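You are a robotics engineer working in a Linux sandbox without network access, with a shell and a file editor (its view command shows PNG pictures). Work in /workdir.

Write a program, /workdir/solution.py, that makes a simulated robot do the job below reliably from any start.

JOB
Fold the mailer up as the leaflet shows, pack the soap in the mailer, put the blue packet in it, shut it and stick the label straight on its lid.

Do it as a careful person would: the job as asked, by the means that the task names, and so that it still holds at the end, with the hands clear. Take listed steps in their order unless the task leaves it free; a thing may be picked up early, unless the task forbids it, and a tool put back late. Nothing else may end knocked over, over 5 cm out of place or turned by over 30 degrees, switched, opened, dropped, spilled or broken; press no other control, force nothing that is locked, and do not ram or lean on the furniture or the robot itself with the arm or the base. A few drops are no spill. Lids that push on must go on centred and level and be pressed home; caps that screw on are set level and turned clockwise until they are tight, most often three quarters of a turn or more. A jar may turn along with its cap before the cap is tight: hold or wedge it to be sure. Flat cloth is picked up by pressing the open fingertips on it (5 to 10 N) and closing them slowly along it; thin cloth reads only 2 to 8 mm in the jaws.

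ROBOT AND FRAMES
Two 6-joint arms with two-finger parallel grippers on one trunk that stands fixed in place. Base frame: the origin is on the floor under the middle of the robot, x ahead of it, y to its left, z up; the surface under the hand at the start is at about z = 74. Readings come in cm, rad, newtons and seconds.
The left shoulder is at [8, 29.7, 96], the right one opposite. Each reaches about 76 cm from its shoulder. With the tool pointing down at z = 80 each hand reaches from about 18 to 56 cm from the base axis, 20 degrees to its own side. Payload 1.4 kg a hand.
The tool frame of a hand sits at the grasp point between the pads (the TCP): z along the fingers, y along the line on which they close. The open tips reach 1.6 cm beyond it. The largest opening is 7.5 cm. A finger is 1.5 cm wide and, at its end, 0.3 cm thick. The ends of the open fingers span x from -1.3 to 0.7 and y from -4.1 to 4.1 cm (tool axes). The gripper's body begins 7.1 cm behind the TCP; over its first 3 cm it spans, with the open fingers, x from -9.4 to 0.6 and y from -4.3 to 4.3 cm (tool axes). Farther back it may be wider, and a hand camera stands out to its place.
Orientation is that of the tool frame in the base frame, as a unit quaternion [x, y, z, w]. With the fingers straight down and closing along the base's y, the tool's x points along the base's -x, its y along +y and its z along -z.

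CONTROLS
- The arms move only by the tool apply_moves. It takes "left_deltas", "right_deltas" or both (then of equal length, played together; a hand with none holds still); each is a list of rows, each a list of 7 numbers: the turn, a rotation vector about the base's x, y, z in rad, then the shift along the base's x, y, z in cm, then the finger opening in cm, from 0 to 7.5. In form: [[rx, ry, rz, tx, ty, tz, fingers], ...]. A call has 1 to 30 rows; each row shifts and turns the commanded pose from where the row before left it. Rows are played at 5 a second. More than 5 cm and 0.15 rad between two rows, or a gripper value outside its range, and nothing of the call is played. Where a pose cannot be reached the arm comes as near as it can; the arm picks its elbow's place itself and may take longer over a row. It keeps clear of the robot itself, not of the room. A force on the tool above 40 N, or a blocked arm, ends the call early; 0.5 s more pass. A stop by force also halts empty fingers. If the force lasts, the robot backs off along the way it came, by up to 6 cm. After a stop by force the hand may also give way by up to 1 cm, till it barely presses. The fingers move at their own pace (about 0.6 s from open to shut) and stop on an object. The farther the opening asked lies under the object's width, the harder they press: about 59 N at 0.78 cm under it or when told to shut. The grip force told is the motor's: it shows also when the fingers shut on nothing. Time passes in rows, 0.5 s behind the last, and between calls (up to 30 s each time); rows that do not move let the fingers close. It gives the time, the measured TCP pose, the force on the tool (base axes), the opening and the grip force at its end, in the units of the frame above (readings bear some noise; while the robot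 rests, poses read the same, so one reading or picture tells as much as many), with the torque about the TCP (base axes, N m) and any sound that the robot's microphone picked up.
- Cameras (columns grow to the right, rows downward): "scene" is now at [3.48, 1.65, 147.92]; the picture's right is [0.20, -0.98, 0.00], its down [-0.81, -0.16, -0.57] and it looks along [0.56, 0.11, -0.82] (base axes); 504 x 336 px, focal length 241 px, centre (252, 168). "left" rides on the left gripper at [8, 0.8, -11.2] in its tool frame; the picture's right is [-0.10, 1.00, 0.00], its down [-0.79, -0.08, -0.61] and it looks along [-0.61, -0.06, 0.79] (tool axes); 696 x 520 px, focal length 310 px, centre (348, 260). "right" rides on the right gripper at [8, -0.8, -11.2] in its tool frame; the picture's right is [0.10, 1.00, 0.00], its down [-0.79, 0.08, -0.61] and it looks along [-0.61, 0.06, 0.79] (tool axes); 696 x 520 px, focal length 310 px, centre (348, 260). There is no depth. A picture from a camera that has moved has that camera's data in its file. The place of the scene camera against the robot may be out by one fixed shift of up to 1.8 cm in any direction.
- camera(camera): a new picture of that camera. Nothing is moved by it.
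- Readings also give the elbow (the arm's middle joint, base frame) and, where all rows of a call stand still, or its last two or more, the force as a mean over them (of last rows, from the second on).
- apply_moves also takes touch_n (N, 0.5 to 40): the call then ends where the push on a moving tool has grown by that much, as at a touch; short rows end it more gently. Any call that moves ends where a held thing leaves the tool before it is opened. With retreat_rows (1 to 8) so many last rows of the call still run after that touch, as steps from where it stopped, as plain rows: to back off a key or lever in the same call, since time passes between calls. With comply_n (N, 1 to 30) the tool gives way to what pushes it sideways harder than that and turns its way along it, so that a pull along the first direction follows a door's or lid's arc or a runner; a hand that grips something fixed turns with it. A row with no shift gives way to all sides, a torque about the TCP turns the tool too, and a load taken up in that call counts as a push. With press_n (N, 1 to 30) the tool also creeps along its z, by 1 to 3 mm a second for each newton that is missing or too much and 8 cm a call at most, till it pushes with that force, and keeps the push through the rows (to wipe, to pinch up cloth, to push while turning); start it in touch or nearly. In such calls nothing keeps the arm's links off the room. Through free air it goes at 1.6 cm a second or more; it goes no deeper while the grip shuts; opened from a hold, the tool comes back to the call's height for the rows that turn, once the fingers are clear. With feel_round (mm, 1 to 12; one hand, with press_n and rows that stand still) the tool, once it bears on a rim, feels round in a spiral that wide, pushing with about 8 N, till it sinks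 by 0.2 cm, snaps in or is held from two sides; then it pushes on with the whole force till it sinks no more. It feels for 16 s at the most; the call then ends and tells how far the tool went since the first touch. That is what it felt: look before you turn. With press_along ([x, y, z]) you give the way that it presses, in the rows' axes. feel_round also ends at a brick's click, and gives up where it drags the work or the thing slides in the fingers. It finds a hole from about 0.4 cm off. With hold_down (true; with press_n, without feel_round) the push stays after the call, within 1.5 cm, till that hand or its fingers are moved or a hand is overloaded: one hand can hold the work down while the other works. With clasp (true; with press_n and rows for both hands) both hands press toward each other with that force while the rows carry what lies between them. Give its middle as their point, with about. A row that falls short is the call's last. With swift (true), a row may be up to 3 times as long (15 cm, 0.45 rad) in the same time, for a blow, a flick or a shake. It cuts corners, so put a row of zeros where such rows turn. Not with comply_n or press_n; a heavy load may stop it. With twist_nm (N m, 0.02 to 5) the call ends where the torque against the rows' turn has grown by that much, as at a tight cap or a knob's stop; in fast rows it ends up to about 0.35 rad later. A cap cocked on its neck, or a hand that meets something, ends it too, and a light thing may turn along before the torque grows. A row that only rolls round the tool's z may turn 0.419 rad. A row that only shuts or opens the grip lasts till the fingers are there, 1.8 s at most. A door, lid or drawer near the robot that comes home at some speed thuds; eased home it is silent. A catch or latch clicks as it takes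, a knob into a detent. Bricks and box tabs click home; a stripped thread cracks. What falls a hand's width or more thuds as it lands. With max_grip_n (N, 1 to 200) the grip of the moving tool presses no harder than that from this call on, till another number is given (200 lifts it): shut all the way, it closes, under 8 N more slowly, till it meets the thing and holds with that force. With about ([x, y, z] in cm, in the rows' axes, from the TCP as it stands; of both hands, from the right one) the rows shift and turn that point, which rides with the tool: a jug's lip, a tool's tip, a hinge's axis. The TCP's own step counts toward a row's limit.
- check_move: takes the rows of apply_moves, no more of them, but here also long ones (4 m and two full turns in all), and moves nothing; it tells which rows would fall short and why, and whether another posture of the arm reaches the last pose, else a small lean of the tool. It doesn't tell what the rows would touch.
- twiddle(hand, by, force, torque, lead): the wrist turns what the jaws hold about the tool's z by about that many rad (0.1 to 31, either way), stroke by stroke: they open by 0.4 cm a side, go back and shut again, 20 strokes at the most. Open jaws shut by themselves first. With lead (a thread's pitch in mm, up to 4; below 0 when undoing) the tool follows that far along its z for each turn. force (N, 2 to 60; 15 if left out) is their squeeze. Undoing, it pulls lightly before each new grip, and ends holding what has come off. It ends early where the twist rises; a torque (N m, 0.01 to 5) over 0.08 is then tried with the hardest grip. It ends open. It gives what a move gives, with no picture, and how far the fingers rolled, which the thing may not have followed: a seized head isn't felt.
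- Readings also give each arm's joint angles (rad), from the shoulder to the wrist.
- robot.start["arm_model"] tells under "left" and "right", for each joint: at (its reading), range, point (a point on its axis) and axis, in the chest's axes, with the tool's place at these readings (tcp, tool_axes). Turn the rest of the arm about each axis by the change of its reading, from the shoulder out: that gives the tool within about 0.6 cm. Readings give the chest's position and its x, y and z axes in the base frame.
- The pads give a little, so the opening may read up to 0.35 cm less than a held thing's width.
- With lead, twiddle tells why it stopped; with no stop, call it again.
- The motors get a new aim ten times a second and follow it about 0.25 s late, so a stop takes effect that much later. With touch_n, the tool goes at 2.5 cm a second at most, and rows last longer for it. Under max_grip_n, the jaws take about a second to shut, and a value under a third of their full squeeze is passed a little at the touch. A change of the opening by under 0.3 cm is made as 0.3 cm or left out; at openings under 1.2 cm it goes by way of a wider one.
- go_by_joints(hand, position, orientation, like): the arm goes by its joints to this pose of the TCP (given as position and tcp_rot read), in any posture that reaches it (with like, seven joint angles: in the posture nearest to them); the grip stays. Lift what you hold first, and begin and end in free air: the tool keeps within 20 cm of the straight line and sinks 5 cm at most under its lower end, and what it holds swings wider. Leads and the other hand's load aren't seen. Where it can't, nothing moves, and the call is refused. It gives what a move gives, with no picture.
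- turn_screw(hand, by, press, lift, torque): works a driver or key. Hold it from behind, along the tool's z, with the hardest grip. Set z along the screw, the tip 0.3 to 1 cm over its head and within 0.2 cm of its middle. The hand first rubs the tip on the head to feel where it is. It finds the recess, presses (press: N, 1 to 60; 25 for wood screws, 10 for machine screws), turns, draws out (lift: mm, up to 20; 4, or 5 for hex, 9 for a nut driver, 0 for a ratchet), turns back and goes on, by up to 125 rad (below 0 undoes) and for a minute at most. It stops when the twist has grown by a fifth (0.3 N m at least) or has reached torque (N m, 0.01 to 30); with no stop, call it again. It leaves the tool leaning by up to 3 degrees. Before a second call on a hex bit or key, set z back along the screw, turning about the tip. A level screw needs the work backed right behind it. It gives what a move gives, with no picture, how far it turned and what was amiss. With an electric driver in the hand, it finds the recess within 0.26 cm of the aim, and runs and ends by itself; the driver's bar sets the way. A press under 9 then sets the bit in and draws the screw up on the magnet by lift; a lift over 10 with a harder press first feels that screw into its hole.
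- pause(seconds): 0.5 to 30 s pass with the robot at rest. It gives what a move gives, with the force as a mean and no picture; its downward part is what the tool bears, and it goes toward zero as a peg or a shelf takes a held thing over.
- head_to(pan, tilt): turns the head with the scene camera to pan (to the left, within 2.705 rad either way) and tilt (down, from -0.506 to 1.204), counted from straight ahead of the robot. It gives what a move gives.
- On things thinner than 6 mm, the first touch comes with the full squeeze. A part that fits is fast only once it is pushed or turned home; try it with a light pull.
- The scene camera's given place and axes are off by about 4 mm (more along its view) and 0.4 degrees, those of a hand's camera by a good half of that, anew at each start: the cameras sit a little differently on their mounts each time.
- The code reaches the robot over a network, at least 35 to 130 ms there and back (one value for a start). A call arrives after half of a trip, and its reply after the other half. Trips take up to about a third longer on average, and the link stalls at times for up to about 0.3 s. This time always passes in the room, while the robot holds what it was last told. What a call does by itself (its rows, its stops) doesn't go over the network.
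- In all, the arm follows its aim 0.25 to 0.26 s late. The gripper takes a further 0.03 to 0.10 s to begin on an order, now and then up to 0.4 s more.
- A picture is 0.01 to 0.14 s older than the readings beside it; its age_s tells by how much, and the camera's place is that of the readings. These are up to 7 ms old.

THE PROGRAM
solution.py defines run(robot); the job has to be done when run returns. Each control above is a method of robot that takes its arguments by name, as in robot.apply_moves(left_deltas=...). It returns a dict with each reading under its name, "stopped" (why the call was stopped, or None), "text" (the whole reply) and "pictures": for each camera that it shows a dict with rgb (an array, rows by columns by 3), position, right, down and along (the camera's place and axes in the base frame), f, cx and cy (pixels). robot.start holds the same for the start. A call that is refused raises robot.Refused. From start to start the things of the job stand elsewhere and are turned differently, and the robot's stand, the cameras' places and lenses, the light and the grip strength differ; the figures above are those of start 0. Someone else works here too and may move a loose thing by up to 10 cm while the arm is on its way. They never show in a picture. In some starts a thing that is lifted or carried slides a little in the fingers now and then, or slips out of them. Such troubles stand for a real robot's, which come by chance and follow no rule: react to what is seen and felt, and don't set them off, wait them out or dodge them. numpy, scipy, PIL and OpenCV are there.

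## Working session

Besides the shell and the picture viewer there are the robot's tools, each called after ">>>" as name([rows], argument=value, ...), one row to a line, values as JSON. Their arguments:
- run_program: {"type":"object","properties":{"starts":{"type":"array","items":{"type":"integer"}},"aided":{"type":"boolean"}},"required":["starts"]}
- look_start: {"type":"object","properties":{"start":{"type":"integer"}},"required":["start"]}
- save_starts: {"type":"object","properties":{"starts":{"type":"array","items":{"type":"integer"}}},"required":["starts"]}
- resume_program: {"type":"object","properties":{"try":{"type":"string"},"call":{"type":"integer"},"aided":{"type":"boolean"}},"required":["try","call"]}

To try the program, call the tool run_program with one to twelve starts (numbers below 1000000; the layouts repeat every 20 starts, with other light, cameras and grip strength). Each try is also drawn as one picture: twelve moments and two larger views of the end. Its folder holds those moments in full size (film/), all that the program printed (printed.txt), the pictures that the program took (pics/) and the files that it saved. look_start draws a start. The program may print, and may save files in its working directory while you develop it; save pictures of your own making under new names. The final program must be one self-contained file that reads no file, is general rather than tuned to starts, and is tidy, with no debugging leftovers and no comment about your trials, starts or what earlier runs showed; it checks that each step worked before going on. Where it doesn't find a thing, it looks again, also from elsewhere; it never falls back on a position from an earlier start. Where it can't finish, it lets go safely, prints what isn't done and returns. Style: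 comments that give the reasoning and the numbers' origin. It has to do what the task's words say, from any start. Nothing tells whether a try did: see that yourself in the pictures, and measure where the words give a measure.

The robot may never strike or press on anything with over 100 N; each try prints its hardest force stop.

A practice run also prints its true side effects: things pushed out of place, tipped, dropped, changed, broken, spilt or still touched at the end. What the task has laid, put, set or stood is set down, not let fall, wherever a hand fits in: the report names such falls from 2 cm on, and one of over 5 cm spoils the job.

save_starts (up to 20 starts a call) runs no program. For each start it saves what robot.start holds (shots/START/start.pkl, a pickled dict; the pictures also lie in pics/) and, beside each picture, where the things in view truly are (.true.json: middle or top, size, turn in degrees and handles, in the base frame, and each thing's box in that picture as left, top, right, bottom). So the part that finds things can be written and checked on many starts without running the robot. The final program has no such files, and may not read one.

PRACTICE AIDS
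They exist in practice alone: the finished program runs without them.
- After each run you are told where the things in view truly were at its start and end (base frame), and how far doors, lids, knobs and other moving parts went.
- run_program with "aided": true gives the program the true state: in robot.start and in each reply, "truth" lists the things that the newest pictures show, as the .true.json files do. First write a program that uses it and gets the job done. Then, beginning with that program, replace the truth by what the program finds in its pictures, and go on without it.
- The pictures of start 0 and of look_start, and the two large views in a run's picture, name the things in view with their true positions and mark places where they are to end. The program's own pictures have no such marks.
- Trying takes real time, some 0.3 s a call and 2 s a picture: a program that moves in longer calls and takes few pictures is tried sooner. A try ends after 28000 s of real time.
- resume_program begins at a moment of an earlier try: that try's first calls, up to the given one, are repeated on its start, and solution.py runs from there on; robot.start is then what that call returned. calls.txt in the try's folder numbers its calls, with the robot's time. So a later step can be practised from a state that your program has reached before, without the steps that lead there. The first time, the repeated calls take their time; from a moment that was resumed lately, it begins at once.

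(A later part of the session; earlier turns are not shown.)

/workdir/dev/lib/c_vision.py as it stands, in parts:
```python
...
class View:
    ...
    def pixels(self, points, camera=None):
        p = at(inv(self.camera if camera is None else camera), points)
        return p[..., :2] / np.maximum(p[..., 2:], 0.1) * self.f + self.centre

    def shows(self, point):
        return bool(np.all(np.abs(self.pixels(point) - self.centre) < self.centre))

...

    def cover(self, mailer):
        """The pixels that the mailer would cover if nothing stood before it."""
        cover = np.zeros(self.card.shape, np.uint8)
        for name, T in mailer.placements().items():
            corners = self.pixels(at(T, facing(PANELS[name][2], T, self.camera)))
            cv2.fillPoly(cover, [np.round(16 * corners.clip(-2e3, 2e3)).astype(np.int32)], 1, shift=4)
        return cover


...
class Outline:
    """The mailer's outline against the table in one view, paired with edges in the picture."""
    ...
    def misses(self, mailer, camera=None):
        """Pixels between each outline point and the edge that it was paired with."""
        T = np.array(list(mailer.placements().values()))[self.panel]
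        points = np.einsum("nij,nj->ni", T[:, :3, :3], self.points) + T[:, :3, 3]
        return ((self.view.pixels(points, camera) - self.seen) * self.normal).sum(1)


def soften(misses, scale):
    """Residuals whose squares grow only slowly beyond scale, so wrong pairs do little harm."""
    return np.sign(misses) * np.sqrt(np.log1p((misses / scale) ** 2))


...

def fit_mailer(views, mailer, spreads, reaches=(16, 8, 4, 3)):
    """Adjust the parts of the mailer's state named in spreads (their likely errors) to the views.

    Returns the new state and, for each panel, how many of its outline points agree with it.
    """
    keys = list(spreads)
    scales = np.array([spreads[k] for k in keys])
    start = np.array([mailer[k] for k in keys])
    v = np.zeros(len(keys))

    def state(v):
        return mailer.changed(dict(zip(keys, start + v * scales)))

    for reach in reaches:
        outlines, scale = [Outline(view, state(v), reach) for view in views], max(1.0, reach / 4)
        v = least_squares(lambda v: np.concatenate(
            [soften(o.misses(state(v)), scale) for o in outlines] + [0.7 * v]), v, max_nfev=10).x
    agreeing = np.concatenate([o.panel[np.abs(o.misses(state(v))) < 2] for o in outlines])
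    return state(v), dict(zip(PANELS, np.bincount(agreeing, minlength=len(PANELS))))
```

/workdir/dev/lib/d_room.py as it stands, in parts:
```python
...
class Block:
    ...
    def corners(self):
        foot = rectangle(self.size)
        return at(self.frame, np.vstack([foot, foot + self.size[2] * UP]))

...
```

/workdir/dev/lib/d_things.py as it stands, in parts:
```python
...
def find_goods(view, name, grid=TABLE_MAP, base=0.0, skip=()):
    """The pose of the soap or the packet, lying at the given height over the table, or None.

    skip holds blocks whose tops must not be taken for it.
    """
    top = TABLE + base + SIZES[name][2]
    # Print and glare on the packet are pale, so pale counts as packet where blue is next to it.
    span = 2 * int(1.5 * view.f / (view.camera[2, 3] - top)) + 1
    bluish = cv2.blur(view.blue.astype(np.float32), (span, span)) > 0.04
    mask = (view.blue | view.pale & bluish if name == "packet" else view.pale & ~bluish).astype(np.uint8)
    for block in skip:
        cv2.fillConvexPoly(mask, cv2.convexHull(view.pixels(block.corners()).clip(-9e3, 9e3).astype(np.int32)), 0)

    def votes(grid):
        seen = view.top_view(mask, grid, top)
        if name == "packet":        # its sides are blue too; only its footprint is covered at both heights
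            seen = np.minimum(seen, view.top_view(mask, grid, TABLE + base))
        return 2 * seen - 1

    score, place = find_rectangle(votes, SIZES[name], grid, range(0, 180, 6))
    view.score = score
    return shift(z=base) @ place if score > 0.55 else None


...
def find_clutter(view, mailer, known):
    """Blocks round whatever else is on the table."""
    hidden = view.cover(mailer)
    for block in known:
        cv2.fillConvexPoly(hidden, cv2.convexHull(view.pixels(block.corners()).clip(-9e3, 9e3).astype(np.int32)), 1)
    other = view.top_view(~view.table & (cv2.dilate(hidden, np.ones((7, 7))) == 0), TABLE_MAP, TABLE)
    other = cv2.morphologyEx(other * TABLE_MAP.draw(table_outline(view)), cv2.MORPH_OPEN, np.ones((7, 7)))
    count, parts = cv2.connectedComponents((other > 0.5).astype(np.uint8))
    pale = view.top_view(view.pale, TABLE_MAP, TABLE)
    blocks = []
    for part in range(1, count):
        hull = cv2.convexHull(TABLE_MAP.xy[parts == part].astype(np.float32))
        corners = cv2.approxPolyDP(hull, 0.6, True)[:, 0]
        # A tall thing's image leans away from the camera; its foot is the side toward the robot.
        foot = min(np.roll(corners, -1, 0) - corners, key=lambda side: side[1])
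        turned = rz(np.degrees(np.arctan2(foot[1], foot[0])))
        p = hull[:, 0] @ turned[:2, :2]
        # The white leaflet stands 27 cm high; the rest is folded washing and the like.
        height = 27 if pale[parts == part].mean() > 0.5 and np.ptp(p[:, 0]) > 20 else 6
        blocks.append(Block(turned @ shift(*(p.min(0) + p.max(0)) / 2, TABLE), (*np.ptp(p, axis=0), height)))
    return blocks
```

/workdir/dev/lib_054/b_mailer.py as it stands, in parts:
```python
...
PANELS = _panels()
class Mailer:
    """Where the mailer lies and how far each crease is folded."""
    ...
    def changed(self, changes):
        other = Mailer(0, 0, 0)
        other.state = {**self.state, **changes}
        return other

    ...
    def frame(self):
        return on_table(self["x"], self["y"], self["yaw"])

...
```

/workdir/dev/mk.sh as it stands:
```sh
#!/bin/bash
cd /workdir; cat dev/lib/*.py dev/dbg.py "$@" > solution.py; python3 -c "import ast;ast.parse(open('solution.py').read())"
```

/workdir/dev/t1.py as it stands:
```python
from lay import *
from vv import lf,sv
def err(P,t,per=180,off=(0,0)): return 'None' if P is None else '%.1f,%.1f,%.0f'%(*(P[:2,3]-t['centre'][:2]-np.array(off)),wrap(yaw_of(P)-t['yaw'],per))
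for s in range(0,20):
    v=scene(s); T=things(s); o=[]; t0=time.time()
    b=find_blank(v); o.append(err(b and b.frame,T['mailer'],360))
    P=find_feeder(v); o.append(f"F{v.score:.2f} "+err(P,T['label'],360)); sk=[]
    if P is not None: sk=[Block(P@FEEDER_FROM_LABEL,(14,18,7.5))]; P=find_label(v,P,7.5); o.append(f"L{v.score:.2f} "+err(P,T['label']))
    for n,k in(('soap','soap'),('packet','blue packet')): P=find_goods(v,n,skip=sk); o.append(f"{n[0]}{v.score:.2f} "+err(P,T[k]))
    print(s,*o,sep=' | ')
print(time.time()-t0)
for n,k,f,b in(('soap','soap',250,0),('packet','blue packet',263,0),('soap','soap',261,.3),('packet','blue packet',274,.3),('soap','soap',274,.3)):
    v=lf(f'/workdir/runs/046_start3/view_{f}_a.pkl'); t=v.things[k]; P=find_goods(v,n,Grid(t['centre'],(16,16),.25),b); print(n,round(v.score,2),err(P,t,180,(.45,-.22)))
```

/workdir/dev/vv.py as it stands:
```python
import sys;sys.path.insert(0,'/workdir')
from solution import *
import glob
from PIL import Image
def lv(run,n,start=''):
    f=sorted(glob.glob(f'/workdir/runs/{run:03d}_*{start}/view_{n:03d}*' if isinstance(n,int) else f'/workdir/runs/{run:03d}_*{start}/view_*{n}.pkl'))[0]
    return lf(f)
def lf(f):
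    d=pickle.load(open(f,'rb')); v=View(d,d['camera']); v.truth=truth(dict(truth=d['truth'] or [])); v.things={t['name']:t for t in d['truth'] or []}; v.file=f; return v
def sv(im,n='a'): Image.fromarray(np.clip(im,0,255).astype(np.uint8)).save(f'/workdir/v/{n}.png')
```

```bash
cd /workdir; python3 - <<'E'
s=open('dev/lib/d_things.py').read()
s=s.replace('''    for block in skip:
        cv2.fillConvexPoly(mask, cv2.convexHull(view.pixels(block.corners()).clip(-9e3, 9e3).astype(np.int32)), 0)
''','''    for block in skip:
        mask[view.within(block.corners())] = 0
    mask = cv2.morphologyEx(mask, cv2.MORPH_CLOSE, np.ones((span, span)))      # fills the soap's green panel
''')
s=s.replace('''        cv2.fillConvexPoly(hidden, cv2.convexHull(view.pixels(block.corners()).clip(-9e3, 9e3).astype(np.int32)), 1)
''','''        hidden[view.within(block.corners())] = 1
''')
open('dev/lib/d_things.py','w').write(s)
s=open('dev/lib/c_vision.py').read()
s=s.replace('''    def cover(self, mailer):''','''    def within(self, points):
        """The pixels within the points' convex hull."""
        hull = cv2.convexHull(self.pixels(points).clip(-9e3, 9e3).astype(np.int32))
        return cv2.fillConvexPoly(np.zeros(self.card.shape, np.uint8), hull, 1) > 0

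    def cover(self, mailer):''')
a=s.index('def fit_mailer')
s=s[:a]+'''def misfit(views, mailer):
    """Card that shows outside the mailer's shape plus table that shows inside it, in square cm."""
    total = 0.0
    for view in views:
        pixel = np.linalg.norm(view.camera[:3, 3] - mailer.frame[:3, 3]) / view.f
        cover = view.cover(mailer) > 0
        total += pixel ** 2 * (np.count_nonzero(view.table & cover) + np.count_nonzero(view.card & ~cover))
    return total


def fit_mailer(views, mailer, spreads, rough=True, reaches=(6, 3)):
    """Adjust the parts of the mailer's state named in spreads (their likely errors) to the views."""
    keys = list(spreads)
    scales = np.array([spreads[k] for k in keys])
    start = np.array([mailer[k] for k in keys])

    def state(v):
        return mailer.changed(dict(zip(keys, start + v * scales)))

    # Roughly: cover as much card and as little table as can be.
    votes = [(view.card.astype(np.float32) - view.table)
             * np.float32(np.linalg.norm(view.camera[:3, 3] - mailer.frame[:3, 3]) / view.f) ** 2 for view in views]

    def gain(v):
        m = state(v)
        return sum(np.vdot(vote, view.cover(m).astype(np.float32)) for view, vote in zip(views, votes)) - 0.5 * v @ v

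    v = np.zeros(len(keys))
    best = gain(v)
    for step in (1, 1, 1, 0.5, 0.5, 0.25, 0.25) * rough:
        for change in np.vstack([np.eye(len(v)), -np.eye(len(v))]) * step:
            while (better := gain(v + change)) > best:
                v, best = v + change, better
    # Finely: lay its outline on the edges between card and table.
    for reach in reaches:
        outlines, scale = [Outline(view, state(v), reach) for view in views], max(1.0, reach / 4)
        v = least_squares(lambda v: np.concatenate(
            [soften(o.misses(state(v)), scale) for o in outlines] + [0.7 * v]), v, max_nfev=10).x
    agreeing = np.concatenate([o.panel[np.abs(o.misses(state(v))) < 2] for o in outlines])
    return state(v), dict(zip(PANELS, np.bincount(agreeing, minlength=len(PANELS))))


'''
open('dev/lib/c_vision.py','w').write(s)
E
dev/mk.sh; cd dev; python3 t1.py | cut -d'|' -f5,6 | tail -26 | paste - - - ; cat > t2.py <<'E'
from vv import *
rng=np.random.default_rng(0)
fs=[f for r in sys.argv[1:] for f in sorted(glob.glob(f'/workdir/runs/0{r}_*/view_*.pkl'))]
st={}
for f in fs:
    v=lf(f); t=dict(v.truth); tilt=t.pop('tilt',0); t.pop('z',0)
    if 'x' in t: t['x']+=.45; t['y']-=.22
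    st.update(t)
    if 'x' not in t or tilt>1: continue
    m=Mailer(0,0,0).changed(st)
    if not v.shows(m.frame[:3,3]): continue
    sp=dict(x=1,y=1,yaw=4)
    if m['inner+']<90: sp.update(front=8,back=8)
    o=[]; t0=time.time()
    for k in range(2):
        g,n=fit_mailer([v],m.changed({k:m[k]+s*rng.normal() for k,s in sp.items()}),sp); o.append(' '.join(f'{g[k]-m[k]:5.1f}' for k in sp)+f' n{sum(n.values())}')
    print(f[14:17],f[-9:-6],'S' if v.f<280 else 'h',*o,f'{misfit([v],g):.0f} {time.time()-t0:.1f}s',sep=' | ')
E
python3 t2.py 40 41 46 48 54
```

```text
 s0.50 None | p0.02 None	 s0.62 0.5,-0.2,0 | p0.73 0.8,-0.1,-3	 s0.59 1.8,-0.5,-0 | p0.37 None
 s0.49 None | p0.76 -0.3,-0.6,-1	 s0.55 None | p0.63 -2.0,0.4,-0	 s0.67 1.6,-0.1,0 | p0.75 1.6,-0.1,-2
 s0.42 None | p0.43 None	 s0.62 0.3,-1.5,1 | p0.02 None	 s0.59 0.2,-1.0,-0 | p0.55 0.5,-1.0,3
 s0.42 None | p0.72 0.9,1.3,1	 s0.49 None | p0.54 None	 s0.50 None | p0.71 -1.2,1.7,2
 s0.61 -0.1,-0.8,0 | p0.67 -0.2,-0.7,-1	 s0.57 -0.0,1.1,1 | p0.68 0.2,1.3,-1	 s0.59 -1.4,1.0,-0 | p0.10 None
 s0.35 None | p0.67 -1.7,-0.1,0	 s0.62 -0.1,1.0,0 | p0.64 -0.2,1.0,-2	 s0.50 None | p0.64 -0.2,1.3,-1
 s0.56 2.2,0.3,0 | p0.74 2.6,0.5,-2	 s0.42 None | p0.71 -0.9,-0.1,0	0.47406482696533203
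soap 0.81 -0.0,0.2,-0	packet 0.85 -0.2,0.4,-0	soap 0.62 -0.2,-0.3,-4
packet 0.59 -0.1,-1.1,-1	soap 0.47 None	
040 | 127 | S |  -3.0   0.7   9.8   6.2 -88.7 n79 |   0.1   0.0   0.2 -54.1 -96.5 n189 | 136 0.2s
040 | 147 | h |  -0.3   0.1  -0.8  -1.8  47.7 n49 |  -0.4   0.1  -0.7   3.3  48.1 n46 | 41 0.2s
040 | 165 | h |  -0.2  -0.1   0.0   3.5  54.7 n59 |  -0.2  -0.1   0.3   1.7  54.3 n57 | 28 0.2s
040 | 191 | h |  -0.4   0.3  -0.4  23.4  -3.0 n51 |  -0.4   0.3  -0.4  24.3  -3.1 n52 | 11 0.2s
041 | 146 | h |  -0.2   0.1   0.1   3.9  -3.3 n97 |  -0.2   0.2   0.2   9.5  -3.0 n100 | 40 0.2s
041 | 165 | h |  -0.1  -0.1   0.0  11.5  -2.8 n117 |  -0.1  -0.1   0.0   1.8  -2.5 n114 | 44 0.2s
041 | 186 | h |  -0.5   0.1   0.1 n33 |  -0.5   0.1   0.1 n33 | 7 0.1s
041 | 200 | h |  -0.1  -0.3  -0.2 n47 |  -0.1  -0.2  -0.4 n45 | 5 0.1s
046 | 180 | h |  -0.0  -0.1   0.3  -1.5  -4.8 n42 |   0.1  -0.2   0.6  -1.7  -4.7 n38 | 29 0.2s
046 | 185 | h |  -0.4  -0.4  -1.3   0.7   8.0 n28 |  -0.4  -0.4  -1.1   0.4   9.6 n31 | 54 0.2s
046 | 210 | h |   0.0   0.0   0.1 n54 |   0.0   0.0   0.2 n54 | 11 0.1s
046 | 239 | h |  -0.1   0.1  -0.2 n48 |  -0.1   0.1  -0.2 n47 | 6 0.1s
046 | 246 | S |   0.1  -0.0   0.2 n198 |   0.1  -0.0   0.3 n198 | 149 0.1s
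046 | 247 | S |   0.1  -0.0   0.1 n203 |   0.1  -0.0   0.2 n197 | 150 0.1s
046 | 250 | h |   0.3   0.6  -2.3 n70 |   0.3   0.6  -2.3 n70 | 45 0.1s
046 | 254 | h |   0.3   0.6  -2.2 n45 |   0.2   0.9  -0.9 n32 | 87 0.1s
046 | 256 | h |  -0.3  -1.0   0.1 n15 |  -0.3   0.3   0.1 n17 | 22 0.1s
046 | 261 | h |  -0.3   1.0  -0.2 n12 |  -0.3  -0.2  -0.1 n30 | 34 0.1s
046 | 269 | h |   0.1   0.0  -0.3 n58 |   0.1   0.0  -0.3 n58 | 55 0.1s
046 | 274 | h |  -0.2  -0.2  -0.4 n67 |  -0.2  -0.2  -0.3 n67 | 55 0.1s
046 | 285 | S |   0.1   0.1  -0.4 n197 |   0.0   0.1  -0.5 n197 | 116 0.1s
048 | 292 | S |   0.0   0.0  -0.2 n195 |   0.0   0.0  -0.2 n199 | 109 0.1s
048 | 319 | S |   0.1  -0.1   0.0 n200 |   0.1  -0.0   0.1 n198 | 105 0.1s
048 | 340 | S |   0.1   0.1  -1.4 n147 |   0.1   0.1  -1.5 n147 | 91 0.1s
048 | 350 | h |  -0.2   0.2   0.1 n46 |  -0.2   0.2   0.1 n47 | 38 0.1s
048 | 355 | h |  -0.2   0.2   0.6 n32 |  -0.2   0.2   0.6 n32 | 33 0.1s
054 | 350 | h |   0.4   0.4  -4.3 n33 |  -0.5   0.7   4.3 n21 | 34 0.1s
054 | 352 | h |   0.7   0.8  -9.2 n32 |  -0.4  -2.9  -0.1 n21 | 40 0.1s
054 | 354 | h |   0.0  -5.0 -10.1 n22 |  -0.2  -1.6   0.6 n28 | 59 0.1s
054 | 358 | h |  -0.0   0.9  -1.6 n44 |  -1.5   1.1   7.7 n11 | 81 0.1s
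054 | 361 | h |  -0.4   0.1  -0.2 n73 |  -0.4   0.1  -0.1 n62 | 12 0.1s
054 | 371 | h |  -0.4   1.1  -0.6 n42 |  -0.4  -0.8  -0.2 n54 | 11 0.1s
054 | 374 | h |  -0.4   0.5   0.3 n51 |  -0.4   0.5   0.3 n51 | 63 0.1s
054 | 386 | h |   0.1  -0.4   0.5 n21 |   0.4  -0.5  -1.7 n20 | 175 0.1s
054 | 387 | S |   0.0  -0.0  -0.2 n251 |   0.0  -0.0  -0.1 n252 | 110 0.1s
054 | 390 | h |   0.2  -0.1  -0.4 n66 |   0.2  -0.1  -0.4 n66 | 18 0.1s
054 | 391 | S |   0.2   0.1   0.0 n74 |   0.2   0.1  -0.1 n75 | 110 0.1s
054 | 393 | h |  -0.4   0.2  -0.4 n64 |  -0.4   0.2  -0.4 n64 | 37 0.1s
054 | 395 | h |   0.0   0.1  -0.1 n68 |   0.0   0.1  -0.1 n68 | 17 0.1s
054 | 397 | h |   0.0   0.1  -0.1 n68 |   0.0   0.1  -0.1 n69 | 17 0.1s
054 | 398 | h |  -0.4   0.1  -0.2 n69 |  -0.4   0.1  -0.3 n63 | 47 0.1s
054 | 404 | h |   0.2  -0.1  -0.0 n55 |   0.2  -0.1   0.0 n54 | 11 0.1s
054 | 406 | h |   0.1   0.0   0.1 n55 |   0.1   0.0   0.0 n54 | 12 0.1s
054 | 408 | h |  -0.2   0.2  -0.5 n39 |   0.1   0.3   6.1 n12 | 51 0.1s
```

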